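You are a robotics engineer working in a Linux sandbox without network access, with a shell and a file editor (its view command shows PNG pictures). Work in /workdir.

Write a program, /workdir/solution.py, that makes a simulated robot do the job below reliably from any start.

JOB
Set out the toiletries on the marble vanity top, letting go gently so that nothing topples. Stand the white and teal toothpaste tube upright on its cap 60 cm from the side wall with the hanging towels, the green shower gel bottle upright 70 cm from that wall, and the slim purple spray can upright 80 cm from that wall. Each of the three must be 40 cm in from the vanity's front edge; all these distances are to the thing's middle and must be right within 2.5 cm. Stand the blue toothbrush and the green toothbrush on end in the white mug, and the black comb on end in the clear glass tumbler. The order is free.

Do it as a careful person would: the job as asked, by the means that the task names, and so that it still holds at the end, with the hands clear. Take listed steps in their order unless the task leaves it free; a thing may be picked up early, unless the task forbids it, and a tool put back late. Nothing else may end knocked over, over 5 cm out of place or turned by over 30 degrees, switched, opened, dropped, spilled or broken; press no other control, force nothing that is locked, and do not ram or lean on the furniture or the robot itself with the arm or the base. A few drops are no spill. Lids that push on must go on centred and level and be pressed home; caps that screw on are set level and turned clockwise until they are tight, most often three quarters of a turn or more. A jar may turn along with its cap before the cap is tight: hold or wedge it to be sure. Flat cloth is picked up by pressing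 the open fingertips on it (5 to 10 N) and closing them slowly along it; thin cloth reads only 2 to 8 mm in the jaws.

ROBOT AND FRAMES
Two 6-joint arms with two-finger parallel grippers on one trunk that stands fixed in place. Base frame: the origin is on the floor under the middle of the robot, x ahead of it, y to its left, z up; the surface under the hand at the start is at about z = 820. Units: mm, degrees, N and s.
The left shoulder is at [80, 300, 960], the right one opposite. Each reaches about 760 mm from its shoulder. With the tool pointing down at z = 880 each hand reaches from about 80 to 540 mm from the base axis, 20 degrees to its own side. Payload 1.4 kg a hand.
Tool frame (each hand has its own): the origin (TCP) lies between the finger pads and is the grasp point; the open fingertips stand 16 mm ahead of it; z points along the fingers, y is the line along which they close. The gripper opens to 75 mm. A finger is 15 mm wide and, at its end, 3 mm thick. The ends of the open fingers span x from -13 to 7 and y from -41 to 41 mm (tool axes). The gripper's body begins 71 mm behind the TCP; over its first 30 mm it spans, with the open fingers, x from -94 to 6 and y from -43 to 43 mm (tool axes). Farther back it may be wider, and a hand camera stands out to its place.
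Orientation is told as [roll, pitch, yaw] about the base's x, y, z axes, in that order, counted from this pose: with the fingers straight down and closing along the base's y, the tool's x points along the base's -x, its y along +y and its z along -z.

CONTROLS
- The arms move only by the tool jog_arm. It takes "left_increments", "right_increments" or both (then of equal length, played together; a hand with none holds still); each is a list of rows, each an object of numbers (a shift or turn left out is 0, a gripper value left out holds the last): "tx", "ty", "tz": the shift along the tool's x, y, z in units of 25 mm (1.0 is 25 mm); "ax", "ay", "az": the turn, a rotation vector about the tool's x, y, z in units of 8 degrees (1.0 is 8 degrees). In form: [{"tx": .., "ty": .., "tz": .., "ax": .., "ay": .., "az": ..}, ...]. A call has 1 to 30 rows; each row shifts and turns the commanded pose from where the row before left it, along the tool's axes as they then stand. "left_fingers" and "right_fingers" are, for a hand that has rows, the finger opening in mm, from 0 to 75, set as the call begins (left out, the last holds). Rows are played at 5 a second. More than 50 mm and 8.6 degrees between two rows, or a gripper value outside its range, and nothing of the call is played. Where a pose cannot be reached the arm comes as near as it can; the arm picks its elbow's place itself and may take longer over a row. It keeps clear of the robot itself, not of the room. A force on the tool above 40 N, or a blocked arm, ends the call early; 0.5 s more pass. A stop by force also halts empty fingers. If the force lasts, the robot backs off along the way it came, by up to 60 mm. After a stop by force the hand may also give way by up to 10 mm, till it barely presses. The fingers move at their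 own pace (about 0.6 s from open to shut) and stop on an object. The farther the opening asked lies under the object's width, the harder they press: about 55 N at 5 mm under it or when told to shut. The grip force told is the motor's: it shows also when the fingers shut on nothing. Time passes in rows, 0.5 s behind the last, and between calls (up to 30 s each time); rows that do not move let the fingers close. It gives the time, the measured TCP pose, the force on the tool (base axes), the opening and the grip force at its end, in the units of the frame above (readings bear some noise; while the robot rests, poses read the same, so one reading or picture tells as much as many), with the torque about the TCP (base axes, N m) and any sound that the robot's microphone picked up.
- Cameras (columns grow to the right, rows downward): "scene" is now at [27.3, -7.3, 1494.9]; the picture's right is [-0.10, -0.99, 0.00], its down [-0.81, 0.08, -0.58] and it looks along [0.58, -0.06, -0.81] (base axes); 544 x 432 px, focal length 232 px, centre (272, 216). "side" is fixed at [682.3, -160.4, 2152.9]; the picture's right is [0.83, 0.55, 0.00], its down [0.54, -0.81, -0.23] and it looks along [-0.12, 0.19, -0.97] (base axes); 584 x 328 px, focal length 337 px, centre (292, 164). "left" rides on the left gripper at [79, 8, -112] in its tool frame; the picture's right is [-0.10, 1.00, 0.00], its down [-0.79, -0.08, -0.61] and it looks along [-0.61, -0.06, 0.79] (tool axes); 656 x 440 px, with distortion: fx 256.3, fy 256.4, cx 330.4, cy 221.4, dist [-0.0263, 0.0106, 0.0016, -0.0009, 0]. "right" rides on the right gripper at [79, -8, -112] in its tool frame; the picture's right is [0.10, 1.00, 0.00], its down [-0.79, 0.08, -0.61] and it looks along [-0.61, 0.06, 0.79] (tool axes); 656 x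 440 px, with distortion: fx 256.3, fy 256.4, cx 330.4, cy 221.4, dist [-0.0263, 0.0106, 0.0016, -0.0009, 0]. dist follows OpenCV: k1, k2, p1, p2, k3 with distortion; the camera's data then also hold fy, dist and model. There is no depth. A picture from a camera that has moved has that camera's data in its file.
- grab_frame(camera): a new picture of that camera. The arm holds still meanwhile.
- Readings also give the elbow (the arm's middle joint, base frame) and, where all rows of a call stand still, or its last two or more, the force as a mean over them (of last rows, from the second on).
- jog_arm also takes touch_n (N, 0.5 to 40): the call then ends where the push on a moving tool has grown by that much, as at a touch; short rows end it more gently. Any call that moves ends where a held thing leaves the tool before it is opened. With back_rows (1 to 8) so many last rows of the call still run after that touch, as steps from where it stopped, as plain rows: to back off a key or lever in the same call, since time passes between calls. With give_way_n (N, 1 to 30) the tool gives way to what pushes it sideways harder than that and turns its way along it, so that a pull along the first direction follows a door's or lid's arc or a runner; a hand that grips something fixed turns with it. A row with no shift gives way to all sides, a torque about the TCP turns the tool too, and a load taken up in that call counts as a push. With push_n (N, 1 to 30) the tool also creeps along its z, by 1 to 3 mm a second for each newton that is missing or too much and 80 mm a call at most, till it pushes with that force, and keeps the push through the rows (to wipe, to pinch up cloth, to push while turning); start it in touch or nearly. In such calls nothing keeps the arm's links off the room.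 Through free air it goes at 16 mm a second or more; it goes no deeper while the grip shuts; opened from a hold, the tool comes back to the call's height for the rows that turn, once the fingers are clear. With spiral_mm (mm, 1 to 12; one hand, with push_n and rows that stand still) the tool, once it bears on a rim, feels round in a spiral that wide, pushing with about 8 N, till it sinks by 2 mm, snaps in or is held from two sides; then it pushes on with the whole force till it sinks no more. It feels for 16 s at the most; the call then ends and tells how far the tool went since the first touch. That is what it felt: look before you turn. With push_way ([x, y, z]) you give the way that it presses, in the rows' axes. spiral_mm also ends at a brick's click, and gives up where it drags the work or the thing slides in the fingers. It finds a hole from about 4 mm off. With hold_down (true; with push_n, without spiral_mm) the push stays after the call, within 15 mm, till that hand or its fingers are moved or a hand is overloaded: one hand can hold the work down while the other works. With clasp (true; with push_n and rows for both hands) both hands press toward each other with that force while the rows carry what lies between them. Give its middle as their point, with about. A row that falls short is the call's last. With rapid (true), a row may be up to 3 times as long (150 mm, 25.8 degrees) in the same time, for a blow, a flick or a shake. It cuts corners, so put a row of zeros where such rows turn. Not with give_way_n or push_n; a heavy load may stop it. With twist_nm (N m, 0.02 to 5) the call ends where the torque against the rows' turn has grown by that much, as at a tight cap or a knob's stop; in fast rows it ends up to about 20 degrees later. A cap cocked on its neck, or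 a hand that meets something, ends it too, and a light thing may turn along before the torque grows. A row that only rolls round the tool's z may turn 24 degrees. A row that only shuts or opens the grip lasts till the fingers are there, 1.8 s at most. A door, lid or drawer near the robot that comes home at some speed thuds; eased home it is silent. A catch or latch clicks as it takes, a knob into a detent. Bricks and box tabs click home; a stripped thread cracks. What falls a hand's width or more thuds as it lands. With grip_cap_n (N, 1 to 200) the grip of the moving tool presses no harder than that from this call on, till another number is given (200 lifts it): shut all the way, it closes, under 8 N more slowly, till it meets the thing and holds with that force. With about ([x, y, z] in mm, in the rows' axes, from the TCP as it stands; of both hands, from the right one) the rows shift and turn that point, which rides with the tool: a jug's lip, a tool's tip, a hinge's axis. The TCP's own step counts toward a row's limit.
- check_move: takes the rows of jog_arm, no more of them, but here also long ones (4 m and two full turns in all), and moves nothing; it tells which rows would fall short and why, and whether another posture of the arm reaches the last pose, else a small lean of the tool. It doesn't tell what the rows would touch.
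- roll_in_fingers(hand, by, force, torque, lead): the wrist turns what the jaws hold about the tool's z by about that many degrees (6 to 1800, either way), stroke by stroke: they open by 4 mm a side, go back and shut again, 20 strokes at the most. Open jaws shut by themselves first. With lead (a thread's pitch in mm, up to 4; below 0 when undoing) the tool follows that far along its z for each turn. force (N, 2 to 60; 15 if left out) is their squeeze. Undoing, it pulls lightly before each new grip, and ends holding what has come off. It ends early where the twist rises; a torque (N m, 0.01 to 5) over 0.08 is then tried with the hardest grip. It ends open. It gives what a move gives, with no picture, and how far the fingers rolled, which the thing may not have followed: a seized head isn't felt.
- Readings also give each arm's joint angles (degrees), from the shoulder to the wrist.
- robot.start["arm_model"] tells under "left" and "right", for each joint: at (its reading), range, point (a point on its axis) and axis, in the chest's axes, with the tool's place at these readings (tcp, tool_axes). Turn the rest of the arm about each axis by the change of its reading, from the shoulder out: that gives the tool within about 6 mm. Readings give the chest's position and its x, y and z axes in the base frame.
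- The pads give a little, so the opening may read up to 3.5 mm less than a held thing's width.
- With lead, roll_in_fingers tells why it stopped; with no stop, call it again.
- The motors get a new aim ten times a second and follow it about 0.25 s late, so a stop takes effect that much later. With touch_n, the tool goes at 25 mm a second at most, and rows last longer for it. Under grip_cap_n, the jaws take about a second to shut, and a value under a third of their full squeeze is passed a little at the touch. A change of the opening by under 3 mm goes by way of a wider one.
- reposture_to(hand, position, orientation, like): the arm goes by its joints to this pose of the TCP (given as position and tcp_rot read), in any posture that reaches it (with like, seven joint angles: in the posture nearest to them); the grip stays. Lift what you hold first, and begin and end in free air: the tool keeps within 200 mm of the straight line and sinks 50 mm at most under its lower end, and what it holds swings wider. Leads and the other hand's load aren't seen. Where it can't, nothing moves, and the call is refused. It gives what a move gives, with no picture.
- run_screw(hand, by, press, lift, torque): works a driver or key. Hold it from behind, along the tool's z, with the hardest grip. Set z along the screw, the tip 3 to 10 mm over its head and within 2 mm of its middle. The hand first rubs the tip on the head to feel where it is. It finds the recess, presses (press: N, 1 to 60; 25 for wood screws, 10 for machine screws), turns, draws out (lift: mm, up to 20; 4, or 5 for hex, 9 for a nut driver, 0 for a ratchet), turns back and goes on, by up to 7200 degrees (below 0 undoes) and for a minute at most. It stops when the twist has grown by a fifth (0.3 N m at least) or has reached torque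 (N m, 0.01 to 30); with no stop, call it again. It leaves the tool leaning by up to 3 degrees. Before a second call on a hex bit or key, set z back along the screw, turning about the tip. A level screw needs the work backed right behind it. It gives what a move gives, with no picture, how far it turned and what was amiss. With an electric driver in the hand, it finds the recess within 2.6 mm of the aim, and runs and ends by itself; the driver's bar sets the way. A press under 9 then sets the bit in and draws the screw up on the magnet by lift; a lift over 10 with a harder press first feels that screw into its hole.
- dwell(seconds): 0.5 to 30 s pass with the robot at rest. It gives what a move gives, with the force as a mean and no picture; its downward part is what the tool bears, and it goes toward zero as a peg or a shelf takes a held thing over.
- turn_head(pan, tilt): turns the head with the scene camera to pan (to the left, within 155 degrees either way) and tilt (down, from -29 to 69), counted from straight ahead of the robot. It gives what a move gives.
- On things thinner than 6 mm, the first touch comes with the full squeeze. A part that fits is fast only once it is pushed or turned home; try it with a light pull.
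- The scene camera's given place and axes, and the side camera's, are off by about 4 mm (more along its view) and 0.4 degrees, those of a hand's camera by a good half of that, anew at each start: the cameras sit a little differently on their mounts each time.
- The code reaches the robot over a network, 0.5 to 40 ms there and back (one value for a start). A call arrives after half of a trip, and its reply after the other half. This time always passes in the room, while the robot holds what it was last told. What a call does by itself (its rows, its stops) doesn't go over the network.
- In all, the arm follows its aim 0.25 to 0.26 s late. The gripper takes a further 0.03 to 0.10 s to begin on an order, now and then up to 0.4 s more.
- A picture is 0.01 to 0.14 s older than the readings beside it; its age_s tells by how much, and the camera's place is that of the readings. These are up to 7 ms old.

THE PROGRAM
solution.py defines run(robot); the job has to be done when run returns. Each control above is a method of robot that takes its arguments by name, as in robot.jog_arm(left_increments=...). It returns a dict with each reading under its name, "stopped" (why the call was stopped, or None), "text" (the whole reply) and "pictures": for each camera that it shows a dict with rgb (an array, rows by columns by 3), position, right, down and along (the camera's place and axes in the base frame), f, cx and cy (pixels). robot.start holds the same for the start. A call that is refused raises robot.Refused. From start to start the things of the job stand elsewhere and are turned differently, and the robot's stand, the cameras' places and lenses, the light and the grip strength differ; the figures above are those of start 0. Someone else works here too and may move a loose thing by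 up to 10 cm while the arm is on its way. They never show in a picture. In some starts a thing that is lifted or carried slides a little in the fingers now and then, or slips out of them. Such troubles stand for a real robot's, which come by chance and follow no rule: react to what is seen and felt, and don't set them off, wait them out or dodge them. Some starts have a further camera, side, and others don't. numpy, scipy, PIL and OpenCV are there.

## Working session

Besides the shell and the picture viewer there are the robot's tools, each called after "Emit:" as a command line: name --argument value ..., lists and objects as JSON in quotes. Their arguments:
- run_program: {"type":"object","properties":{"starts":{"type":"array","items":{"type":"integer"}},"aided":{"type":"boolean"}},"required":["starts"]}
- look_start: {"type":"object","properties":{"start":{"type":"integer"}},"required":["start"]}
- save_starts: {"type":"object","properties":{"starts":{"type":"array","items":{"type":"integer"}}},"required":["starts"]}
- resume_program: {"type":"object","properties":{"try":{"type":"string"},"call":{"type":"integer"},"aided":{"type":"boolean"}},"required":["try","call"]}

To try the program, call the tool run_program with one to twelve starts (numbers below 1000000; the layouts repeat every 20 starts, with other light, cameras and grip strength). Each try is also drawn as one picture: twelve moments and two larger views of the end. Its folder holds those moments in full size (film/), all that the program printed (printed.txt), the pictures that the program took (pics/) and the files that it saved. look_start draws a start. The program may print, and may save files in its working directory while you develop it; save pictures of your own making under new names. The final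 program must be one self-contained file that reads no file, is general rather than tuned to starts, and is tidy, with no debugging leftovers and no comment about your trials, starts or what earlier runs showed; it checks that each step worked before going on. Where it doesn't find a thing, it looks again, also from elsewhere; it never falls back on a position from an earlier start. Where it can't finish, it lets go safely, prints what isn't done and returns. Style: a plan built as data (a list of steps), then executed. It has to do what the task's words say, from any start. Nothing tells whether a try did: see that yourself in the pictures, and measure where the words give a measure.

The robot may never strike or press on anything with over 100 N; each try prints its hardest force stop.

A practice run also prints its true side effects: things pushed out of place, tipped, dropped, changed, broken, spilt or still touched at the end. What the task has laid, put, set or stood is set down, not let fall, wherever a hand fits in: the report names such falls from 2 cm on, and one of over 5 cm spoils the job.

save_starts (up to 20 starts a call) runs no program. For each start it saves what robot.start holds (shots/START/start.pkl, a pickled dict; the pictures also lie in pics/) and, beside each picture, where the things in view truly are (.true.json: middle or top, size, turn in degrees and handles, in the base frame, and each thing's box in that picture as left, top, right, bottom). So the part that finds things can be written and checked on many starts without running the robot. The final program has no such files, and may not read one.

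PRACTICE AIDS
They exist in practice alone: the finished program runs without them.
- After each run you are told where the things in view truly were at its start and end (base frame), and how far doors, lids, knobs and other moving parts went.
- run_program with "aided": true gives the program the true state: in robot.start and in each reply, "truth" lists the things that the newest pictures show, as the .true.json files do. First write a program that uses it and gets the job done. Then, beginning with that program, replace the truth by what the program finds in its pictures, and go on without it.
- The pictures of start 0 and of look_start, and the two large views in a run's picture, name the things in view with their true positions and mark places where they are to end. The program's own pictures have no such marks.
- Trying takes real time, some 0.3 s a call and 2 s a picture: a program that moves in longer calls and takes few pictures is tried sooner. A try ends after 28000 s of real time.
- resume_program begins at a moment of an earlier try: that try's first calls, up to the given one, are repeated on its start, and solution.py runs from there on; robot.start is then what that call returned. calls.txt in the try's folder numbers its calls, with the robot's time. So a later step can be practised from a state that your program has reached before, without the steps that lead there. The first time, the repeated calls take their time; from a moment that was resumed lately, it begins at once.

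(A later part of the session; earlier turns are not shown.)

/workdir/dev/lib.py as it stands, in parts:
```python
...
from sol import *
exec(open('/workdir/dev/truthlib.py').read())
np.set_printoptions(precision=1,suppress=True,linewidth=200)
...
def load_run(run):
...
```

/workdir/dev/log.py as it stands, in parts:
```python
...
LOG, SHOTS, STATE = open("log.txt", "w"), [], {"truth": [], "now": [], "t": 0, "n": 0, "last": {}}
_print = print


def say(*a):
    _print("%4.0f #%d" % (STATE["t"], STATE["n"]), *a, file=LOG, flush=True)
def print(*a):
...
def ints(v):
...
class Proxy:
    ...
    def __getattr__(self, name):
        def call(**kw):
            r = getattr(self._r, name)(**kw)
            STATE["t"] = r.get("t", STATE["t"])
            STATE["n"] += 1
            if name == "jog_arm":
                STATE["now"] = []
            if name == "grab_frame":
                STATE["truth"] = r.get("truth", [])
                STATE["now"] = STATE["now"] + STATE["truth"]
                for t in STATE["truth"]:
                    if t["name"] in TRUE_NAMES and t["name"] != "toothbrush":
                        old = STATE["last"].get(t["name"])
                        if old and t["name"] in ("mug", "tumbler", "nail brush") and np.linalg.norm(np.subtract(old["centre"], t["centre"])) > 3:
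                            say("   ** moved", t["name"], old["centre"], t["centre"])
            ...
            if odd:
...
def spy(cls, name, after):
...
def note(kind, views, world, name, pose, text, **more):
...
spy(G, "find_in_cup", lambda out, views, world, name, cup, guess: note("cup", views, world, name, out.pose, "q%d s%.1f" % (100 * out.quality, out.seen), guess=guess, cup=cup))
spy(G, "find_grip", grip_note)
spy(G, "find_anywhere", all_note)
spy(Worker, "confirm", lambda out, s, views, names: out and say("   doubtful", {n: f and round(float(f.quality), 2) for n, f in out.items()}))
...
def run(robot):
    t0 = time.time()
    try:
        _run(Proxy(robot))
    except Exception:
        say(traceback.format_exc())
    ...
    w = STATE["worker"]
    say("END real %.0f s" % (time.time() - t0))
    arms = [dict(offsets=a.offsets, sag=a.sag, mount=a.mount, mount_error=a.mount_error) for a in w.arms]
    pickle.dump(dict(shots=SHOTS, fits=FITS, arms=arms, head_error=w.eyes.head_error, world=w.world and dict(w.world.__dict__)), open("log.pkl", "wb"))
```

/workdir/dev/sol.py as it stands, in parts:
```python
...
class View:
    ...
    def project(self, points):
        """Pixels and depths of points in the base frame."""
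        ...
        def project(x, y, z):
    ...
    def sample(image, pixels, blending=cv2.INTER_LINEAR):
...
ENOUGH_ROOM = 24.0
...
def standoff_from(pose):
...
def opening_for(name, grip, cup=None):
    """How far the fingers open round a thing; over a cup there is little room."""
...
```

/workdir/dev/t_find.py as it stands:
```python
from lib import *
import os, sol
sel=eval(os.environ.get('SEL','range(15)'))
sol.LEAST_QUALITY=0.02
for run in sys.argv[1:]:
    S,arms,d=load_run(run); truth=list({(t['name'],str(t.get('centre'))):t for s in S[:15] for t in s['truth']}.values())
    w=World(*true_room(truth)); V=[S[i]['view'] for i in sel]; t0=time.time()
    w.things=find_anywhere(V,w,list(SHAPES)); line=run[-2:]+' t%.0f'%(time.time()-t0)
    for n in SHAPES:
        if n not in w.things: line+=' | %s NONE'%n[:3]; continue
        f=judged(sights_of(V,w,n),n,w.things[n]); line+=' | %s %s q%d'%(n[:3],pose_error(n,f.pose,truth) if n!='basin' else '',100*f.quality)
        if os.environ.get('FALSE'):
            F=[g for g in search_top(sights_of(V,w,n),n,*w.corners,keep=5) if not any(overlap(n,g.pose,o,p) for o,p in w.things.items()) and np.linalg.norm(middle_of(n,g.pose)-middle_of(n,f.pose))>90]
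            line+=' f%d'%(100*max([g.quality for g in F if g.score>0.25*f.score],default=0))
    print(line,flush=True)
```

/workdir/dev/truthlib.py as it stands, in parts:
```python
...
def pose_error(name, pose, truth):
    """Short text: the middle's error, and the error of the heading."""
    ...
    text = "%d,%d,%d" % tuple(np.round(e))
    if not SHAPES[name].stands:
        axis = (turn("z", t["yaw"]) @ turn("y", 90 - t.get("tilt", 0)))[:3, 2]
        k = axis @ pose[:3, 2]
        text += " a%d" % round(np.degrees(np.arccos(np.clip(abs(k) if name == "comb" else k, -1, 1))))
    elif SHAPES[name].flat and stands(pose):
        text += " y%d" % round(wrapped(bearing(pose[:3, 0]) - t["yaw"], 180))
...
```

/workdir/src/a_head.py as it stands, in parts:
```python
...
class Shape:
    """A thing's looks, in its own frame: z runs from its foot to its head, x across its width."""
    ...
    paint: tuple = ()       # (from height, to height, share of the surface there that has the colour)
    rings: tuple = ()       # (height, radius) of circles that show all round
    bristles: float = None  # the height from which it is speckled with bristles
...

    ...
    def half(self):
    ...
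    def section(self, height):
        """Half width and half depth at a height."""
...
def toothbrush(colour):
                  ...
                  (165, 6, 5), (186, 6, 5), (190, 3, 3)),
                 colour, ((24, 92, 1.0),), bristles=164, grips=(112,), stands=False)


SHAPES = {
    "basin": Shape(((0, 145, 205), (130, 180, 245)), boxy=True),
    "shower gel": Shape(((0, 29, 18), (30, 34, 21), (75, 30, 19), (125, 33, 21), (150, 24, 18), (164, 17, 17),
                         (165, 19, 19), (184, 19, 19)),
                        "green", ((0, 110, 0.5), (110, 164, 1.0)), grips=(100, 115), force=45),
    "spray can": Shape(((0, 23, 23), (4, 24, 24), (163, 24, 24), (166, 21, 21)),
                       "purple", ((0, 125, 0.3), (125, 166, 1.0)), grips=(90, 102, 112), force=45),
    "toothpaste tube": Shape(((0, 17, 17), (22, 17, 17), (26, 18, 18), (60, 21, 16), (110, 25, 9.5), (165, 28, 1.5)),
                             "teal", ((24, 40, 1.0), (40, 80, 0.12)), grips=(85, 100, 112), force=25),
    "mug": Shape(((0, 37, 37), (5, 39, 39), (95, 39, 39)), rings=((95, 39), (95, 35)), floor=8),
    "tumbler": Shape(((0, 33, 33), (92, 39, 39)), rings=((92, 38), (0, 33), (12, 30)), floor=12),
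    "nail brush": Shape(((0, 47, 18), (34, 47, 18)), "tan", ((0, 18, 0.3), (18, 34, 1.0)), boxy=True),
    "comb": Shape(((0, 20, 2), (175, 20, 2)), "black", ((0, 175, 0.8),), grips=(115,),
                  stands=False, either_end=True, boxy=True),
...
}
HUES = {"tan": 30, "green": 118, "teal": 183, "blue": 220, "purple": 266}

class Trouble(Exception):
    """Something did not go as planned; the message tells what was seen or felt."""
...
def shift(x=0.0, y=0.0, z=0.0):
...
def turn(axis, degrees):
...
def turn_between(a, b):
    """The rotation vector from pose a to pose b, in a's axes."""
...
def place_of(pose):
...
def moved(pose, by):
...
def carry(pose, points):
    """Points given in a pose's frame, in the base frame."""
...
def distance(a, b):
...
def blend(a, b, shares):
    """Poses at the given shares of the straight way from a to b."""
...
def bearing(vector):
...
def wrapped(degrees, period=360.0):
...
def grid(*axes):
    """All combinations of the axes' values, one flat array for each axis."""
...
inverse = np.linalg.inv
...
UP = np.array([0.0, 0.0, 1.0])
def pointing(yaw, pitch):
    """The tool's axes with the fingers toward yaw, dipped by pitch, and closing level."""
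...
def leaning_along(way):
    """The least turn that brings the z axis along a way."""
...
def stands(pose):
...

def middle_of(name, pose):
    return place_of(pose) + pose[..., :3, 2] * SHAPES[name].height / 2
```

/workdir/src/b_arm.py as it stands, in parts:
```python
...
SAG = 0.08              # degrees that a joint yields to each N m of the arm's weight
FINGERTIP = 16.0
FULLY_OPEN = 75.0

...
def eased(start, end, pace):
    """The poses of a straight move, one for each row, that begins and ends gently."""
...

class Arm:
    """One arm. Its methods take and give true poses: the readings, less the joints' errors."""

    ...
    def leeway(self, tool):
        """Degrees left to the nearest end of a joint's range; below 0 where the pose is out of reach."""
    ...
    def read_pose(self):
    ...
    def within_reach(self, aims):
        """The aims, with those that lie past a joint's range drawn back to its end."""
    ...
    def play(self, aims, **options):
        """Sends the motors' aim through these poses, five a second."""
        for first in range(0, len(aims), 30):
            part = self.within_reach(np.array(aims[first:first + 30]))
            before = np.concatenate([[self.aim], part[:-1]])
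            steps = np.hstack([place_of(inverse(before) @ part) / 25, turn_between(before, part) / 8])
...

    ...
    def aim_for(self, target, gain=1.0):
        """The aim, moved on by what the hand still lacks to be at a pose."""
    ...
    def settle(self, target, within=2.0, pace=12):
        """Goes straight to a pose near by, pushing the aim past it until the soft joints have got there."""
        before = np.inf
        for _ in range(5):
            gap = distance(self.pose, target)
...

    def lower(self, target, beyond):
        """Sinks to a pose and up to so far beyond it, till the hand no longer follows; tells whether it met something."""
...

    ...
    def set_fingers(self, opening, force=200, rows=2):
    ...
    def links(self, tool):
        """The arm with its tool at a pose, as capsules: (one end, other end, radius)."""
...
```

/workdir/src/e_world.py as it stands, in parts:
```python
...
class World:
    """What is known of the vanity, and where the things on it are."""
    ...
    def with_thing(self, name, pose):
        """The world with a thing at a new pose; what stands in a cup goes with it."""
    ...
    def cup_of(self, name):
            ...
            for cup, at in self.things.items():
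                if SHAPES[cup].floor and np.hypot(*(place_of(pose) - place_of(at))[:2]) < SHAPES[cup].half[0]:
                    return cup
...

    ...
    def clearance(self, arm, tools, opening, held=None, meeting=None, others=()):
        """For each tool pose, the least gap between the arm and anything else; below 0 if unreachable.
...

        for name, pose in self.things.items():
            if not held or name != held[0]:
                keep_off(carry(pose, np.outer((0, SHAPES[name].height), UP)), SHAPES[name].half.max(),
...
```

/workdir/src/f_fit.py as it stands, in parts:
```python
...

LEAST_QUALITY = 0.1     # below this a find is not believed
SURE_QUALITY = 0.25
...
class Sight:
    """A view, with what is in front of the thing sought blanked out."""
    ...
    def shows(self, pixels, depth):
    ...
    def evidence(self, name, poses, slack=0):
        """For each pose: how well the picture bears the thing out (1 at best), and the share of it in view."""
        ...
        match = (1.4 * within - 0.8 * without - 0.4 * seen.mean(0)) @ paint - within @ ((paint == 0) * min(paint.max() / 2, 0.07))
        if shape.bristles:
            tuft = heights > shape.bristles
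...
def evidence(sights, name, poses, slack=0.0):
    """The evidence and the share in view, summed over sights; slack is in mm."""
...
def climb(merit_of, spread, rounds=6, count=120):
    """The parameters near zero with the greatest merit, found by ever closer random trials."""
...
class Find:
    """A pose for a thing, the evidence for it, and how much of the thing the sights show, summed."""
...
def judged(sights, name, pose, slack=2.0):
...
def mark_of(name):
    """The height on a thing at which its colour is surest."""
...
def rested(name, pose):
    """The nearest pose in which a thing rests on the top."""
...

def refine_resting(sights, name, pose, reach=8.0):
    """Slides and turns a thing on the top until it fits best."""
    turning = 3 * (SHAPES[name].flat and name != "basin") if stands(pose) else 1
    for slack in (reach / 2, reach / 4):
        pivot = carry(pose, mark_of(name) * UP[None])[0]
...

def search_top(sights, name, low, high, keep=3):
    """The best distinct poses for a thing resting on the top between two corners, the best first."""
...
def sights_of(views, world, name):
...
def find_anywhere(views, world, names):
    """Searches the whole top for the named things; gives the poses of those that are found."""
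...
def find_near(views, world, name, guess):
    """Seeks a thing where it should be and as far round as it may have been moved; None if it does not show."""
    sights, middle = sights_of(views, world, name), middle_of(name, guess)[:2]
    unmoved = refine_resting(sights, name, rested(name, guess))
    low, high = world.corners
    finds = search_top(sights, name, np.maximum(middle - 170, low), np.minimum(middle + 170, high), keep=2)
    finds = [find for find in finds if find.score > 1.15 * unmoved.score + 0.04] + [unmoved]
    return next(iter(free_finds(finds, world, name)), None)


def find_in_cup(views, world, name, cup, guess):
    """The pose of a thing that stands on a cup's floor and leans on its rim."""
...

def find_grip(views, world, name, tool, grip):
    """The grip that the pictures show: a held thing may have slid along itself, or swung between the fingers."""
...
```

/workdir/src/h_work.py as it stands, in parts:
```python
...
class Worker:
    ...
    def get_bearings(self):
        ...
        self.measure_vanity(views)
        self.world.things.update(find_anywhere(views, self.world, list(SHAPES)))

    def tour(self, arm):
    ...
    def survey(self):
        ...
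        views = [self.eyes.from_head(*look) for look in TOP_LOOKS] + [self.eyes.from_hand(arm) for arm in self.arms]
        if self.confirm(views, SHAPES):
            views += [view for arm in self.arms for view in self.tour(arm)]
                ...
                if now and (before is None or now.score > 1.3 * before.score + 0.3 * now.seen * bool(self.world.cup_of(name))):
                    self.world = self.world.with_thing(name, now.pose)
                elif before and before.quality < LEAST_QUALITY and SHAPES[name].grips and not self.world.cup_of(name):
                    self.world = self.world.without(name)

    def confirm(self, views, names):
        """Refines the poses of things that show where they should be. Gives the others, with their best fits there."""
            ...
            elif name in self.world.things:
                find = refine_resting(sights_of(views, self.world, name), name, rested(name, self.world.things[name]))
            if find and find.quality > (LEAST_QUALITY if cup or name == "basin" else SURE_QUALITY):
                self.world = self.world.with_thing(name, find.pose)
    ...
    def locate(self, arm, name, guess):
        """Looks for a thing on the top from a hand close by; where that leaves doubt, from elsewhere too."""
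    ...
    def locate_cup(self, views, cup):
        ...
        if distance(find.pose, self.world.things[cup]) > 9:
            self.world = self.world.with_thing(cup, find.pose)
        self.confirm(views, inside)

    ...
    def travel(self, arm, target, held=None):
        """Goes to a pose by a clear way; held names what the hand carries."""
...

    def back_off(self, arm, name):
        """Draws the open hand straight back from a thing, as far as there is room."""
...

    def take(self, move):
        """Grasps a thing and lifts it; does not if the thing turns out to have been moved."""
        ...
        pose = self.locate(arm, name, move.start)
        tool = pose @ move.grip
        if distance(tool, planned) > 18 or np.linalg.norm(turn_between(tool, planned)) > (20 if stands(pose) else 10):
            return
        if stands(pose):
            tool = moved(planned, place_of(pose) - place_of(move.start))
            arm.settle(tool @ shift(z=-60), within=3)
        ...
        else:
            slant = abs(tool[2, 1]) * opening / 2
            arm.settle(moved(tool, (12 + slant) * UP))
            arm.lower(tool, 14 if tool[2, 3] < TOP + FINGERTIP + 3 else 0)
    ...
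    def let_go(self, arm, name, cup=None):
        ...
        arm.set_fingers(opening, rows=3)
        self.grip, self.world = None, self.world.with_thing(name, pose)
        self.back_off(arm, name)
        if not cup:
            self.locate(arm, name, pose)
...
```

View /workdir/pics/a.png

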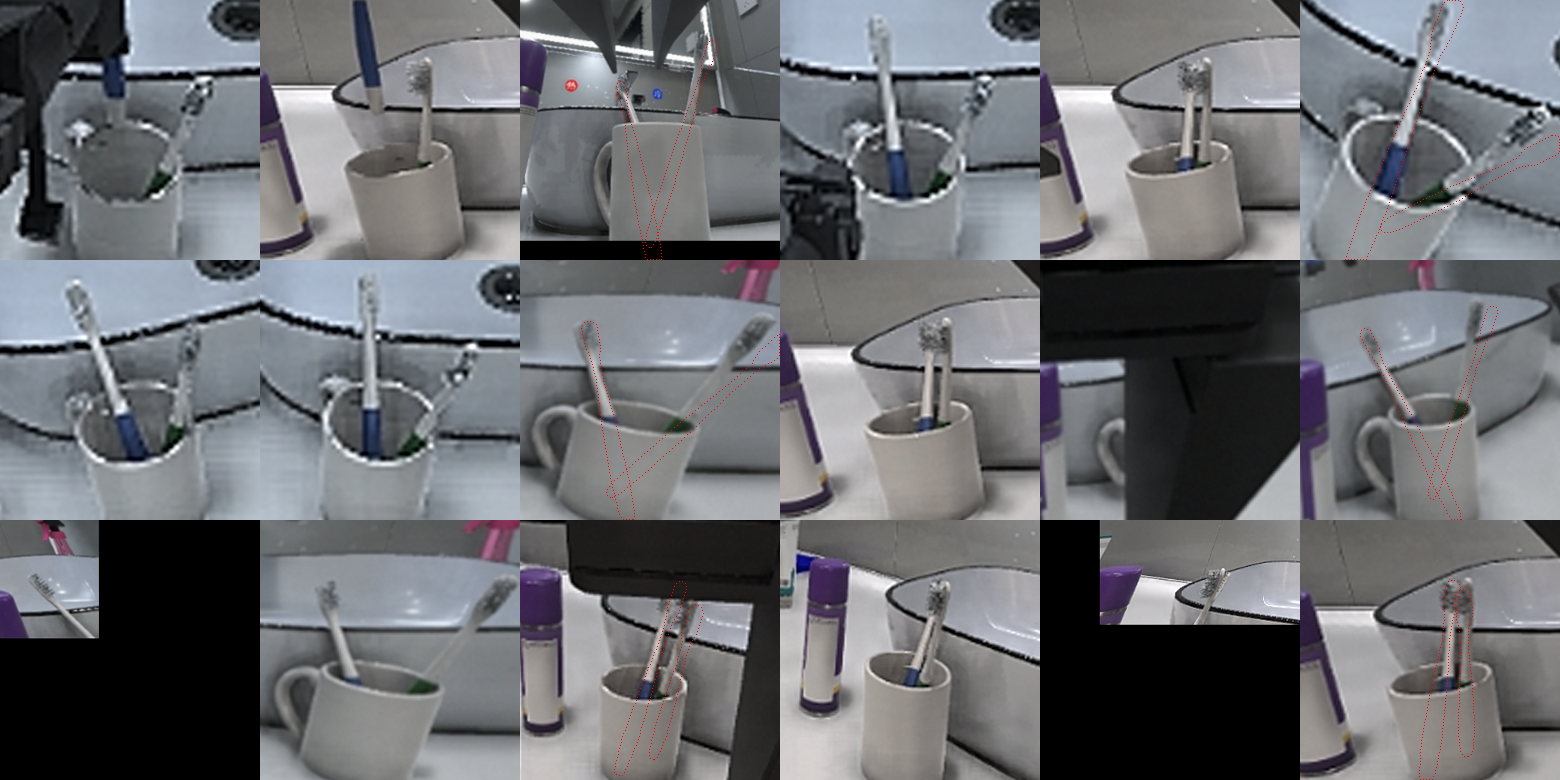

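```bash
cd /workdir; python - <<'E'
p='src/b_arm.py'; s=open(p).read()
s=s.replace('''        for first in range(0, len(aims), 30):
            part = self.within_reach(np.array(aims[first:first + 30]))
''','''        aims = self.within_reach(np.array(aims))
        aims = np.concatenate([in_steps(a, b) for a, b in zip([self.aim, *aims], aims)])
        for first in range(0, len(aims), 30):
            part = aims[first:first + 30]
''')
s=s.replace('''class Arm:''','''def in_steps(start, end):
    """The poses of a straight move, as few as the limits of a row allow."""
    count = int(max(distance(start, end) / 48, np.linalg.norm(turn_between(start, end)) / 8.3)) + 1
    return blend(start, end, np.arange(1, count + 1) / count)


class Arm:''')
a=s.index('        before = np.inf\n'); b=s.index('    def lower(self')
s=s[:a]+'''        for attempt in range(5):
            if distance(self.pose, target) < within and np.linalg.norm(turn_between(self.pose, target)) < within / 2:
                return
            aim = self.aim_for(target)
            if attempt and distance(aim, self.read_pose()) > MOST_LEAD:
                break
            self.play(eased(self.aim, aim, pace))
        if distance(self.pose, target) > within + 10:
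            raise Trouble(f"the {self.side} hand stays {distance(self.pose, target):.0f} mm short of its aim")

'''+s[b:]
s=s.replace('''FINGERTIP = 16.0
''','''MOST_LEAD = 90.0        # of the aim over the hand: enough to lift the heaviest thing
FINGERTIP = 16.0
''')
open(p,'w').write(s)

p='src/a_head.py'; s=open(p).read()
s=s.replace('''    rings: tuple = () ''','''    borders: tuple = ()     # (height, 1 if the colour begins there or -1 if it ends)
    rings: tuple = () ''')
s=s.replace('''colour, ((24, 92, 1.0),), bristles''','''colour, ((24, 92, 1.0),), ((24, 1), (92, -1)), bristles''')
s=s.replace('''"green", ((0, 110, 0.5), (110, 164, 1.0)), grips''','''"green", ((0, 120, 0.2), (120, 164, 1.0)), ((164, -1),), grips''')
s=s.replace('''((0, 125, 0.3), (125, 166, 1.0)), grips''','''((0, 125, 0.2), (125, 166, 1.0)), ((166, -1),), grips''')
s=s.replace('''((24, 40, 1.0), (40, 80, 0.12)), grips''','''((24, 40, 1.0), (40, 80, 0.12)), ((24, 1),), grips''')
s=s.replace('''"black", ((0, 175, 0.8),), grips''','''"black", ((0, 175, 0.8),), ((0, 1), (175, -1)), grips''')
s=s.replace('''rings=((95, 39), (95, 35)), floor=8),
''','''rings=((95, 39), (95, 35)), floor=6),
    "handle": Shape(((0, 33, 33), (10, 33, 33)), rings=((0, 33), (0, 25), (10, 33), (10, 25))),
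''')
s=s.replace('''HUES = {''','''THINGS = [name for name in SHAPES if name != "handle"]
HUES = {''')
s=s.replace('''def middle_of(name, pose):''','''def handle_of(mug):
    """The pose of the ring that a mug's handle is half of."""
    return mug @ shift(43, 5, 50) @ turn("x", 90)


def middle_of(name, pose):''')
open(p,'w').write(s)

p='src/e_world.py'; s=open(p).read()
s=s.replace('''                if SHAPES[cup].floor and np.hypot(*(place_of(pose) - place_of(at))[:2]) < SHAPES[cup].half[0]:''','''                if SHAPES[cup].floor and distance(pose, at) < SHAPES[cup].half[0] + 5:''')
s=s.replace('''        for name, pose in self.things.items():
            if not held''','''        handle = {"handle": handle_of(self.things["mug"])} if "mug" in self.things else {}
        for name, pose in (self.things | handle).items():
            if not held''')
open(p,'w').write(s)

p='src/f_fit.py'; s=open(p).read()
s=s.replace('''        if shape.bristles:''','''        for height, way in shape.borders:
            half_width, half_depth = shape.section(height)
            at = np.abs(heights - height).argmin()
            x, y = cos[3, :, at, None] * np.float32(half_width), sin[3, :, at, None] * np.float32(half_depth)
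            steps = np.float32([2, 5, 9, 14]) * way
            inner, depth = project(x, y, height + steps)
            outer = view.sample(tint, project(x, y, height - steps)[0])
            if height in (0, shape.height):
                outer = np.minimum(outer, view.sample(tint, project(-x, -y, height - steps)[0]))
            shown = self.shows(inner, depth).all(1) & self.shows(*project(x, y, height - steps)).all(1)
            match += shown * (np.maximum.accumulate(view.sample(tint, inner), 1) - outer - 0.25).mean(1) * 0.6 / len(shape.borders)
        if shape.bristles:''')
s=s.replace('''def refine_resting(sights, name, pose, reach=8.0):
    """Slides and turns a thing on the top until it fits best."""''','''def refine_resting(sights, name, pose, reach=8.0, trust=0.0):
    """Slides and turns a thing on the top until it fits best; with trust, it strays only for good evidence."""''')
a=s.index('    for slack in (reach / 2, reach / 4):'); b=s.index('def search_top(')
s=s[:a]+'''    pivot, change = carry(pose, mark_of(name) * UP[None])[0], np.zeros(3)

    def varied(changes):
        return shift(*(pivot + changes * (1, 1, 0)).T) @ turn("z", changes[:, 2]) @ moved(pose, -pivot)

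    def merit(changes, slack):
        return evidence(sights, name, varied(changes), slack)[0] - trust * np.log1p((changes / 6)**2).sum(1)

    for slack in (reach / 2, reach / 4):
        change += climb(lambda steps: merit(change + steps, slack), np.array([1.5, 1.5, turning]) * slack, rounds=4, count=70)
    return judged(sights, name, varied(change[None])[0])


'''+s[b:]
s=s.replace('''    unmoved = refine_resting(sights, name, rested(name, guess))
''','''    unmoved = refine_resting(sights, name, rested(name, guess), trust=0.03)
''')
s=s.replace('''    finds = [find for find in finds if find.score > 1.15 * unmoved.score + 0.04] + [unmoved]
''','''    finds = [find for find in finds if find.score > 1.2 * unmoved.score + 0.05] + [unmoved]
''')
a=s.index('def find_in_cup('); b=s.index('def find_grip(')
s=s[:a]+'''def turn_to_handle(views, world):
    """The mug's pose, with x toward its handle; where no handle shows, it is taken to be hidden."""
    poses = world.things["mug"] @ turn("z", np.arange(0, 360, 5))
    score, seen = evidence([Sight(view, world.things) for view in views], "handle", handle_of(poses), 3.0)
    return poses[(score - 0.05 * seen).argmax()]


def find_in_cup(views, world, name, cup, guess):
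    """The pose of a thing that stands on a cup's floor and leans on its rim."""
    shape, sights = SHAPES[cup], sights_of(views, world, name)
    floor, half_width = place_of(world.things[cup]) + shape.floor * UP, SHAPES[name].section(2)[0]
    at_floor, at_rim = (np.sqrt((shape.section(z)[0] - 4)**2 - half_width**2) - 2 for z in (shape.floor, shape.height))

    def leaning(values):
        foot_x, foot_y, toward, off_x, off_y = values.T
        rim = at_rim * turn("z", toward)[:, :3, 0] + (shape.height - shape.floor) * UP
        foot = shift(foot_x, foot_y)
        return moved(foot @ leaning_along(rim - place_of(foot)) @ turn("z", toward + 90), floor + place_of(shift(off_x, off_y)))

    def merit(values, slack):
        poses = leaning(values)
        unlike = np.linalg.norm(poses[:, :3, 2] - guess[:3, 2], axis=1)
        astray = np.maximum(np.hypot(values[:, 0], values[:, 1]) - at_floor, 0) + np.hypot(values[:, 3], values[:, 4])**2 / 25
        return evidence(sights, name, poses, slack)[0] - 0.1 * unlike - 0.05 * astray

    trials = np.stack(grid(np.arange(-28, 29, 7), np.arange(-28, 29, 7), np.arange(0, 360, 7.5), [0], [0]), -1)
    starts = trials[np.argsort(-merit(trials, 4.0))[:12:3]]
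    bests = np.array([start + climb(lambda steps: merit(start + steps, 2.0), (4, 4, 4, 2, 2), 4, 70) for start in starts])
    return judged(sights, name, leaning(bests)[merit(bests, 2.0).argmax()])


'''+s[b:]
s=s.replace("LEAST_QUALITY = 0.1 ","LEAST_QUALITY = 0.11")
open(p,'w').write(s)

p='src/h_work.py'; s=open(p).read()
s=s.replace('''        self.world.things.update(find_anywhere(views, self.world, list(SHAPES)))
''','''        for name, pose in find_anywhere(views, self.world, THINGS).items():
            self.note(views, name, pose)
''')
s=s.replace("self.confirm(views, SHAPES)","self.confirm(views, THINGS)")
s=s.replace('''                    self.world = self.world.with_thing(name, now.pose)
''','''                    self.note(views, name, now.pose)
''')
s=s.replace('''    def confirm(self, views, names):''','''    def note(self, views, name, pose):
        """Takes down the pose of a thing that is found anew."""
        self.world = self.world.with_thing(name, pose)
        if name == "mug":
            self.world = self.world.with_thing(name, turn_to_handle(views, self.world))

    def confirm(self, views, names):''')
s=s.replace('''                find = refine_resting(sights_of(views, self.world, name), name, rested(name, self.world.things[name]))
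            if find and find.quality > (LEAST_QUALITY if cup or name == "basin" else SURE_QUALITY):''','''                pose = rested(name, self.world.things[name])
                find = refine_resting(sights_of(views, self.world, name), name, pose, trust=0.1)
            if find and find.quality > LEAST_QUALITY:''')
s=s.replace('''            self.world = self.world.with_thing(cup, find.pose)
''','''            self.note(views, cup, find.pose)
''')
s=s.replace('''    def back_off(self, arm, name):''','''    def go_to_vantage(self, arm, tool):
        """Goes above and behind a tool pose, to where the hand's camera takes in a standing thing there from head to foot."""
        back, up, pitch, aside = grid((130, 100, 170), (100, 130, 165), (40, 30, 50), (0, -20, 20))
        heading = turn("z", bearing(tool[:3, 2]) + aside)
        poses = shift(*place_of(tool)) @ heading @ shift(-back, 0, up) @ pointing(0, pitch)
        others = [link for other in self.arms if other is not arm for link in other.links(other.pose)]
        room = np.minimum(self.world.clearance(arm, poses, arm.opening, others=others), 4 * arm.leeway(poses))
        self.travel(arm, poses[np.minimum(room, ENOUGH_ROOM).argmax()])

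    def back_off(self, arm, name):''')
a=s.index('    def take(self, move):'); b=s.index('        if stands(pose):\n            tool = moved(planned')
s=s[:a]+'''    def close_in(self, move):
        """Brings the open hand before a thing, looking at it on the way. Gives its pose, or None if it has been moved."""
        arm, name, pose = move.arm, move.thing, move.start

        def as_planned():
            tool, planned = pose @ move.grip, move.start @ move.grip
            return distance(tool, planned) < 18 and np.linalg.norm(turn_between(tool, planned)) < (20 if stands(pose) else 10)

        if stands(pose):
            self.go_to_vantage(arm, pose @ move.grip)
            pose = self.locate(arm, name, pose)
        if as_planned():
            before = move.start @ move.grip @ shift(z=-standoff_from(pose))
            self.travel(arm, before)
            arm.settle(before, within=6)
            pose = self.locate(arm, name, pose)
        return pose if as_planned() else None

    def take(self, move):
        """Grasps a thing and lifts it; does not if the thing turns out to have been moved."""
        arm, name, opening = move.arm, move.thing, opening_for(move.thing, move.grip)
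        arm.set_fingers(opening)
        pose = self.close_in(move)
        if pose is None:
            return
'''+s[b:]
s=s.replace("tool = moved(planned, place_of(pose) - place_of(move.start))","tool = moved(move.start @ move.grip, place_of(pose) - place_of(move.start))")
s=s.replace('''            slant = abs(tool[2, 1]) * opening / 2
''','''            tool = pose @ move.grip
            slant = abs(tool[2, 1]) * opening / 2
''')
s=s.replace('''        self.grip, self.world = None, self.world.with_thing(name, pose)
        self.back_off(arm, name)
''','''        tool, self.grip, self.world = arm.pose, None, self.world.with_thing(name, pose)
        self.back_off(arm, name)
        if stands(pose):
            self.go_to_vantage(arm, tool)
''')
open(p,'w').write(s)

p='dev/truthlib.py'; s=open(p).read()
a=s.index('    if not SHAPES[name].stands:\n        axis'); b=s.index('    elif SHAPES[name].flat')
s=s[:a]+'''    if "handles" in t and "toothb" in name:
        text += " h%d,%d,%d" % tuple(np.round(carry(pose, np.array([[0, 0, 57.]]))[0] - t["handles"][0]))
    elif name == "comb":
        axis = (turn("z", t["yaw"]) @ turn("y", 90 - t.get("tilt", 0)))[:3, 2]
        text += " a%d" % round(np.degrees(np.arccos(np.clip(abs(axis @ pose[:3, 2]), -1, 1))))
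    elif name == "mug":
        text += " y%d" % round(wrapped(bearing(pose[:3, 0]) - t["yaw"]))
'''+s[b:]
open(p,'w').write(s)
p='dev/log.py'; s=open(p).read()
s=s.replace('''            r = getattr(self._r, name)(**kw)
''','''            t0 = time.time()
            r = getattr(self._r, name)(**kw)
            COST[name] += np.array([1, time.time() - t0, len(kw.get("left_increments", kw.get("right_increments", ()))), len(r.get("pictures", ()))])
''')
s=s.replace("_print = print\n","_print = print\nfrom collections import defaultdict\nCOST = defaultdict(lambda: np.zeros(4))\n")
s=s.replace('''(time.time() - t0))
    arms''','''(time.time() - t0), {k: ints(v) for k, v in COST.items()})
    arms''')
s=s.replace('''spy(G, "find_grip", grip_note)''','''spy(G, "find_grip", grip_note)
spy(G, "turn_to_handle", lambda out, views, world: note("handle", views, world, "mug", out, ""))''')
open(p,'w').write(s)
open('dev/t_fits.py','w').write('''from lib import *
import os
kinds=os.environ.get('K','near,grip,cup').split(','); only=os.environ.get('N','')
for run in sys.argv[1:]:
    S,arms,d=load_run(run); out=[]
    for i,f in enumerate(d['fits']):
        if f['kind'] not in kinds or only not in f['name']: continue
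        V=[S[k]['view'] for k in f['views']]; w=World(**f['world']); n=f['name']; truth=[t for k in f['views'][::-1] for t in S[k]['truth']]; q=''
        if f['kind']=='near': r=find_near(V,w,n,f['guess'])
        if f['kind']=='cup':
            if f['guess'][2,3]>860: continue
            r=find_in_cup(V,w,n,f['cup'],f['guess'])
        if f['kind']=='grip': r=Find(f['tool']@inverse(find_grip(V,w,n,f['tool'],f['grip'])),0,0); q='was '+pose_error(n,f['tool']@inverse(f['grip']),truth)
        if f['kind']=='handle': r=Find(turn_to_handle(V,w),0,0)
        out.append('%s%d %s v%d %s'%(f['kind'][0],i,n[:3],len(V),'NONE' if r is None else pose_error(n,r.pose,truth)+' '+(q or 'q%d'%(100*r.quality))))
    print(run,' | '.join(out),flush=True)
''')
s=open('dev/t_find.py').read().replace('list(SHAPES))','THINGS); w=w.with_thing("mug",turn_to_handle(V,w))').replace('for n in SHAPES','for n in THINGS').replace('sol.LEAST_QUALITY=0.02\n','')
open('dev/t_find.py','w').write(s)
E
python dev/build.py; cd dev; ./par.sh t_fits.py 008_start20 008_start41;  ./par.sh t_find.py 007_start{21,25,26,27,28,31,33,34} | sed 's/,-3 / /g; s/,0 / /g'
```

```text
1769 lines
008_start20 n1 too v1 63,-60,-69 t97/0 q74 | g2 too v2 -6,0,-2 y-3 t1/0 was -6,0,-1 y-3 | n3 too v1 1,-4,0 y-2 q78 | n4 sho v1 13,2,0 y14 q76 | n5 sho v2 13,2,0 y14 q64 | n6 sho v1 31,4,0 y3 q74 | g7 sho v3 23,5,-10 y-10 t0/3 was 24,5,0 y-10 t0/3 | g8 sho v3 23,6,-10 y-10 t1/3 was 24,6,-10 y-10 t0/3 | g9 sho v3 22,5,-11 y-10 t1/2 was 23,6,-11 y-10 t0/2 | n10 sho v1 7,1,0 y-8 q79 | n11 sho v3 7,1,0 y-2 q63 | n12 sho v1 17,0,0 y6 q88 | g13 sho v3 5,-3,-5 y3 t5/2 was 8,-1,2 y3 t0/2 | g14 sho v3 3,-3,-4 y3 t0/5 was 5,-2,-3 y3 t0/5 | n15 sho v1 7,0,0 y4 q89 | n16 sho v1 8,-4,0 y2 q89 | g17 sho v3 8,-1,-8 y16 t9/1 was 12,-1,3 y15 | g18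 sho v3 5,-1,-5 y15 t0/5 was 5,-1,-5 y15 t0/5 | n19 sho v1 7,-4,0 y16 q93 | n20 sho v1 16,-3,0 y6 q96 | g21 sho v2 15,-10,5 y-13 was 15,-8,3 y-13 | n22 sho v1 11,-5,0 y-11 q87 | n23 sho v1 2,-2,0 y-2 q81 | g24 sho v2 11,-5,-16 y-9 t1/1 was 11,-4,1 y-9 | g25 sho v2 15,-5,-5 y-9 was 15,-5,-6 y-9 | n26 sho v1 9,-2,0 y-5 q86 | n27 com v1 -4,-2,0 a0 q93 | g28 com v2 -3,-1,-6 a1 was -6,0,-4 a0 | n29 tum v1 1,7,0 q30 | c31 com v2 -2,0,6 a10 q57 | n32 gre v1 NONE | n33 gre v3 NONE | c34 com v5 -4,4,2 a4 q56 | c35 com v15 -3,2,1 a3 q54 | n37 gre v1 -5,-2,-3 h-5,-2,1 q89 | g38 gre v3 -5,-4,2 h-5,-5,2 was -6,1,-2 h-11,9,-2 | n39 mug v2 1,-5,0 y-30 q33 | g41 gre v3 0,-6,0 h-3,-5,-1 was 0,-6,-1 h-3,-5,-2 | n42 mug v2 -3,-12,0 y-30 q31 | g44 gre v3 -1,-6,0 h-3,-5,-1 was 0,-6,-2 h-3,-6,-2 | n45 mug v2 0,-10,0 y-30 q29 | c47 gre v3 3,-20,0 h3,-25,0 q35 | n48 blu v1 -3,0,-3 h-4,0,1 q95 | g49 blu v2 -3,-2,-2 h-4,-2,2 was -3,3,-2 h-5,3,2 | n50 blu v1 -4,-3,-3 h-5,-3,1 q94 | n51 blu v1 -5,-4,-3 h-7,-4,1 q94 | g52 blu v3 2,-5,-1 h-1,-5,0 was -4,-3,1 h-8,-2,1 | n53 mug v2 0,-7,0 y-30 q36 | c54 gre v2 -19,2,-9 h-10,0,-5 q30 | c56 gre v3 -16,0,0 h-22,1,0 q39 | c57 blu v3 5,-6,0 h5,-5,1 q36 | c58 com v5 -2,2,2 a4 q58 | c59 gre v5 7,-3,-2 h9,-4,-1 q36 | c60 blu v5 5,0,-3 h3,0,0 q71 | c61 com v15 -2,0,1 a2 q58 | c62 gre v15 4,-2,-2 h5,-2,-1 q35 | c63 blu v15 5,-1,-3 h4,0,0 q60
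008_start41 n1 sho v1 12,-2,0 y-13 q87 | g2 sho v2 2,-2,-27 y-25 was 3,-1,1 y-25 | n3 sho v1 19,4,0 y-27 q84
21 t51 | bas  q32 | sho -7,-1 y8 q52 | spr -2,0 q60 | too -2,-1 y4 q39 | mug -2,2 y-5 q34 | tum -3,3 q30 | nai 5,4 y7 q58 | com -4,1 a0 q75 | gre -2,-2 h-1,-2,1 q44 | blu -1,2 h-1,2,1 q75
25 t46 | bas  q32 | sho -10,-5 y-2 q67 | spr -1,-1 q75 | too 0,-1 y-2 q43 | mug 1,0 y-1 q45 | tum 1,3 q35 | nai 5,7 y5 q64 | com 1,-1 a1 q65 | gre 1,-1 h0,-1,1 q57 | blu 0,-1 h0,-1,1 q71
26 t46 | bas  q31 | sho -12,-4 y-4 q56 | spr -3,1 q78 | too -3,2 y-3 q75 | mug -1,2 y-3 q52 | tum -1,1 q31 | nai 1,6 y6 q64 | com -2,0 a0 q76 | gre -3 h-3,0,1 q46 | blu -4 h-4,0,1 q73
27 t41 | bas  q22 | sho -2,-1 y-3 q64 | spr 3,1 q75 | too -1,2 y1 q35 | mug 1,0 y-2 q53 | tum -2,-2 q34 | nai 6,5 y7 q57 | com -1,0 a1 q74 | gre 0 h-1,0,1 q61 | blu 0 h1,0,1 q71
28 t50 | bas  q28 | sho -5,-2 y13 q61 | spr 3,-1 q60 | too -1,0 y-1 q28 | mug 0,1 y-5 q43 | tum -4,-2 q32 | nai 8,6 y13 q62 | com -2,-1 a1 q46 | gre 0,-2 h0,-2,1 q34 | blu 1,-1 h1,-1,1 q52
31 t48 | bas  q32 | sho -7,-5 y-3 q69 | spr 3,-2 q69 | too 1,-4 y2 q69 | mug 1,-1 y-2 q47 | tum -1,2 q39 | nai 5,4 y2 q60 | com 2,-3 a1 q76 | gre 1,-2 h1,-2,1 q63 | blu 2,-3 h2,-3,1 q72
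33 t42 | bas  q26 | sho -2,-3 y-7 q60 | spr 3,1 q85 | too 0,-1 y-5 q79 | mug 1,0 y0 q55 | tum -1,-1 q40 | nai 3,9 y8 q60 | com -1,0 a2 q72 | gre 2,1 h1,1,1 q55 | blu 1,-1 h0,-1,1 q77
34 t41 | bas  q32 | sho -7,-2 y-4 q68 | spr 0,0 q70 | too 1,0 y2 q69 | mug 1,0 y89 q47 | tum -5,2 q33 | nai 5,2 y5 q60 | com -3,-1 a1 q80 | gre -1,-1 h-1,-1,1 q63 | blu 0,-1 h0,-1,1 q82
```

```bash
cd /workdir; ls; wc -l src/*.py; cat src/a_head.py
```

```text
dev
pics
runs
shots
solution.py
src
start0
  214 src/a_head.py
  221 src/b_arm.py
  146 src/c_view.py
   86 src/d_calib.py
  169 src/e_world.py
  338 src/f_fit.py
   35 src/f_z_eyes.py
  226 src/g_plan.py
  326 src/h_work.py
 1761 total
"""Sets out the toiletries on the vanity top.

The robot first measures the vanity and the errors of its own arms and head from the room's
straight edges. It then finds the things by fitting simple shapes to its pictures, orders the
steps of the job so that each can be reached, and does them one by one, looking again before
every grasp and after every release. Lengths are in mm, angles in degrees, and poses are 4 x 4
matrices in the base frame.
"""
import heapq
import itertools
from collections import Counter
from contextlib import suppress
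from dataclasses import dataclass, field, replace
from functools import cache

import cv2
import numpy as np
from scipy.optimize import least_squares
from scipy.spatial.transform import Rotation


# ---------------------------------------------------------------- the job

@dataclass(frozen=True)
class Step:
    """Stand a thing at a measured spot, or on end in a cup."""
    thing: str
    from_wall: float = None
    from_edge: float = None
    cup: str = None


JOB = [
    Step("toothpaste tube", from_wall=600, from_edge=400),
    Step("spray can", from_wall=800, from_edge=400),
    Step("shower gel", from_wall=700, from_edge=400),
    Step("comb", cup="tumbler"),
    Step("green toothbrush", cup="mug"),
    Step("blue toothbrush", cup="mug"),
]
TOP = 820.0             # height of the vanity top
TOLERANCE = 25.0        # what the job allows at a measured spot


@dataclass(frozen=True)
class Shape:
    """A thing's looks, in its own frame: z runs from its foot to its head, x across its width."""
    profile: tuple          # (height, half width, half depth) from foot to head
    colour: str = None
    paint: tuple = ()       # (from height, to height, share of the surface there that has the colour)
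    borders: tuple = ()     # (height, 1 if the colour begins there or -1 if it ends)
    rings: tuple = ()       # (height, radius) of circles that show all round
    bristles: float = None  # the height from which it is speckled with bristles
    grips: tuple = ()       # heights at which it may be held
    force: float = 25.0     # grip force in N
    floor: float = 0.0      # of a cup: the height of its inner floor
    stands: bool = True
    either_end: bool = False
    boxy: bool = False

    @property
    def height(self):
        return self.profile[-1][0]

    @property
    def half(self):
        return np.max(self.profile, axis=0)[1:]

    @property
    def flat(self):
        return bool(self.half[0] > 1.1 * self.half[1])

    def section(self, height):
        """Half width and half depth at a height."""
        z, a, b = np.transpose(self.profile)
        return np.interp(height, z, a), np.interp(height, z, b)


def toothbrush(colour):
    return Shape(((0, 4, 3), (8, 6, 4.5), (35, 7.5, 5), (90, 5.5, 4.5), (130, 3, 2.5), (155, 3.5, 2.5),
                  (165, 6, 5), (186, 6, 5), (190, 3, 3)),
                 colour, ((24, 92, 1.0),), ((24, 1), (92, -1)), bristles=164, grips=(112,), stands=False)


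SHAPES = {
    "basin": Shape(((0, 145, 205), (130, 180, 245)), boxy=True),
    "shower gel": Shape(((0, 29, 18), (30, 34, 21), (75, 30, 19), (125, 33, 21), (150, 24, 18), (164, 17, 17),
                         (165, 19, 19), (184, 19, 19)),
                        "green", ((0, 120, 0.2), (120, 164, 1.0)), ((164, -1),), grips=(100, 115), force=45),
    "spray can": Shape(((0, 23, 23), (4, 24, 24), (163, 24, 24), (166, 21, 21)),
                       "purple", ((0, 125, 0.2), (125, 166, 1.0)), ((166, -1),), grips=(90, 102, 112), force=45),
    "toothpaste tube": Shape(((0, 17, 17), (22, 17, 17), (26, 18, 18), (60, 21, 16), (110, 25, 9.5), (165, 28, 1.5)),
                             "teal", ((24, 40, 1.0), (40, 80, 0.12)), ((24, 1),), grips=(85, 100, 112), force=25),
    "mug": Shape(((0, 37, 37), (5, 39, 39), (95, 39, 39)), rings=((95, 39), (95, 35)), floor=6),
    "handle": Shape(((0, 33, 33), (10, 33, 33)), rings=((0, 33), (0, 25), (10, 33), (10, 25))),
    "tumbler": Shape(((0, 33, 33), (92, 39, 39)), rings=((92, 38), (0, 33), (12, 30)), floor=12),
    "nail brush": Shape(((0, 47, 18), (34, 47, 18)), "tan", ((0, 18, 0.3), (18, 34, 1.0)), boxy=True),
    "comb": Shape(((0, 20, 2), (175, 20, 2)), "black", ((0, 175, 0.8),), ((0, 1), (175, -1)), grips=(115,),
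                  stands=False, either_end=True, boxy=True),
    "green toothbrush": toothbrush("green"),
    "blue toothbrush": toothbrush("blue"),
}
THINGS = [name for name in SHAPES if name != "handle"]
HUES = {"tan": 30, "green": 118, "teal": 183, "blue": 220, "purple": 266}


class Trouble(Exception):
    """Something did not go as planned; the message tells what was seen or felt."""


# ---------------------------------------------------------------- poses

def shift(x=0.0, y=0.0, z=0.0):
    x, y, z = np.broadcast_arrays(x, y, z)
    pose = np.tile(np.eye(4), x.shape + (1, 1))
    pose[..., :3, 3] = np.stack([x, y, z], -1)
    return pose


def turn(axis, degrees):
    angle = np.radians(degrees)
    i, j = {"x": (1, 2), "y": (2, 0), "z": (0, 1)}[axis]
    pose = np.tile(np.eye(4), np.shape(angle) + (1, 1))
    pose[..., i, i] = pose[..., j, j] = np.cos(angle)
    pose[..., j, i] = np.sin(angle)
    pose[..., i, j] = -np.sin(angle)
    return pose


def twist(vector):
    """The pose that turns by a rotation vector given in degrees."""
    pose = np.tile(np.eye(4), np.shape(vector)[:-1] + (1, 1))
    pose[..., :3, :3] = Rotation.from_rotvec(vector, degrees=True).as_matrix()
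    return pose


def turn_between(a, b):
    """The rotation vector from pose a to pose b, in a's axes."""
    return Rotation.from_matrix(np.swapaxes(a[..., :3, :3], -1, -2) @ b[..., :3, :3]).as_rotvec(degrees=True)


def place_of(pose):
    return pose[..., :3, 3]


def moved(pose, by):
    pose = np.array(pose)
    pose[..., :3, 3] += by
    return pose


def carry(pose, points):
    """Points given in a pose's frame, in the base frame."""
    return points @ np.swapaxes(pose[..., :3, :3], -1, -2) + pose[..., None, :3, 3]


def distance(a, b):
    return np.linalg.norm(place_of(a) - place_of(b), axis=-1)


def blend(a, b, shares):
    """Poses at the given shares of the straight way from a to b."""
    shares = np.asarray(shares, float)[:, None]
    return moved(a @ twist(shares * turn_between(a, b)), shares * (place_of(b) - place_of(a)))


def bearing(vector):
    return np.degrees(np.arctan2(vector[..., 1], vector[..., 0]))


def wrapped(degrees, period=360.0):
    return (degrees + period / 2) % period - period / 2


def grid(*axes):
    """All combinations of the axes' values, one flat array for each axis."""
    return [values.ravel().astype(float) for values in np.meshgrid(*axes, indexing="ij")]


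inverse = np.linalg.inv
DOWN = np.diag([-1.0, 1.0, -1.0, 1.0])
UP = np.array([0.0, 0.0, 1.0])


def pointing(yaw, pitch):
    """The tool's axes with the fingers toward yaw, dipped by pitch, and closing level."""
    return turn("z", yaw) @ turn("y", np.subtract(pitch, 90.0)) @ DOWN


def leaning_along(way):
    """The least turn that brings the z axis along a way."""
    axis = np.cross(UP, way)
    sine = np.linalg.norm(axis, axis=-1, keepdims=True) + 1e-9
    return twist(np.degrees(np.arctan2(sine, way[..., 2:])) * axis / sine)


def lean_of(pose):
    """Degrees between a thing's long axis and the vertical."""
    return np.degrees(np.arccos(np.clip(pose[..., 2, 2], -1, 1)))


def stands(pose):
    return lean_of(pose) < 50


def handle_of(mug):
    """The pose of the ring that a mug's handle is half of."""
    return mug @ shift(43, 5, 50) @ turn("x", 90)


def middle_of(name, pose):
    return place_of(pose) + pose[..., :3, 2] * SHAPES[name].height / 2
```

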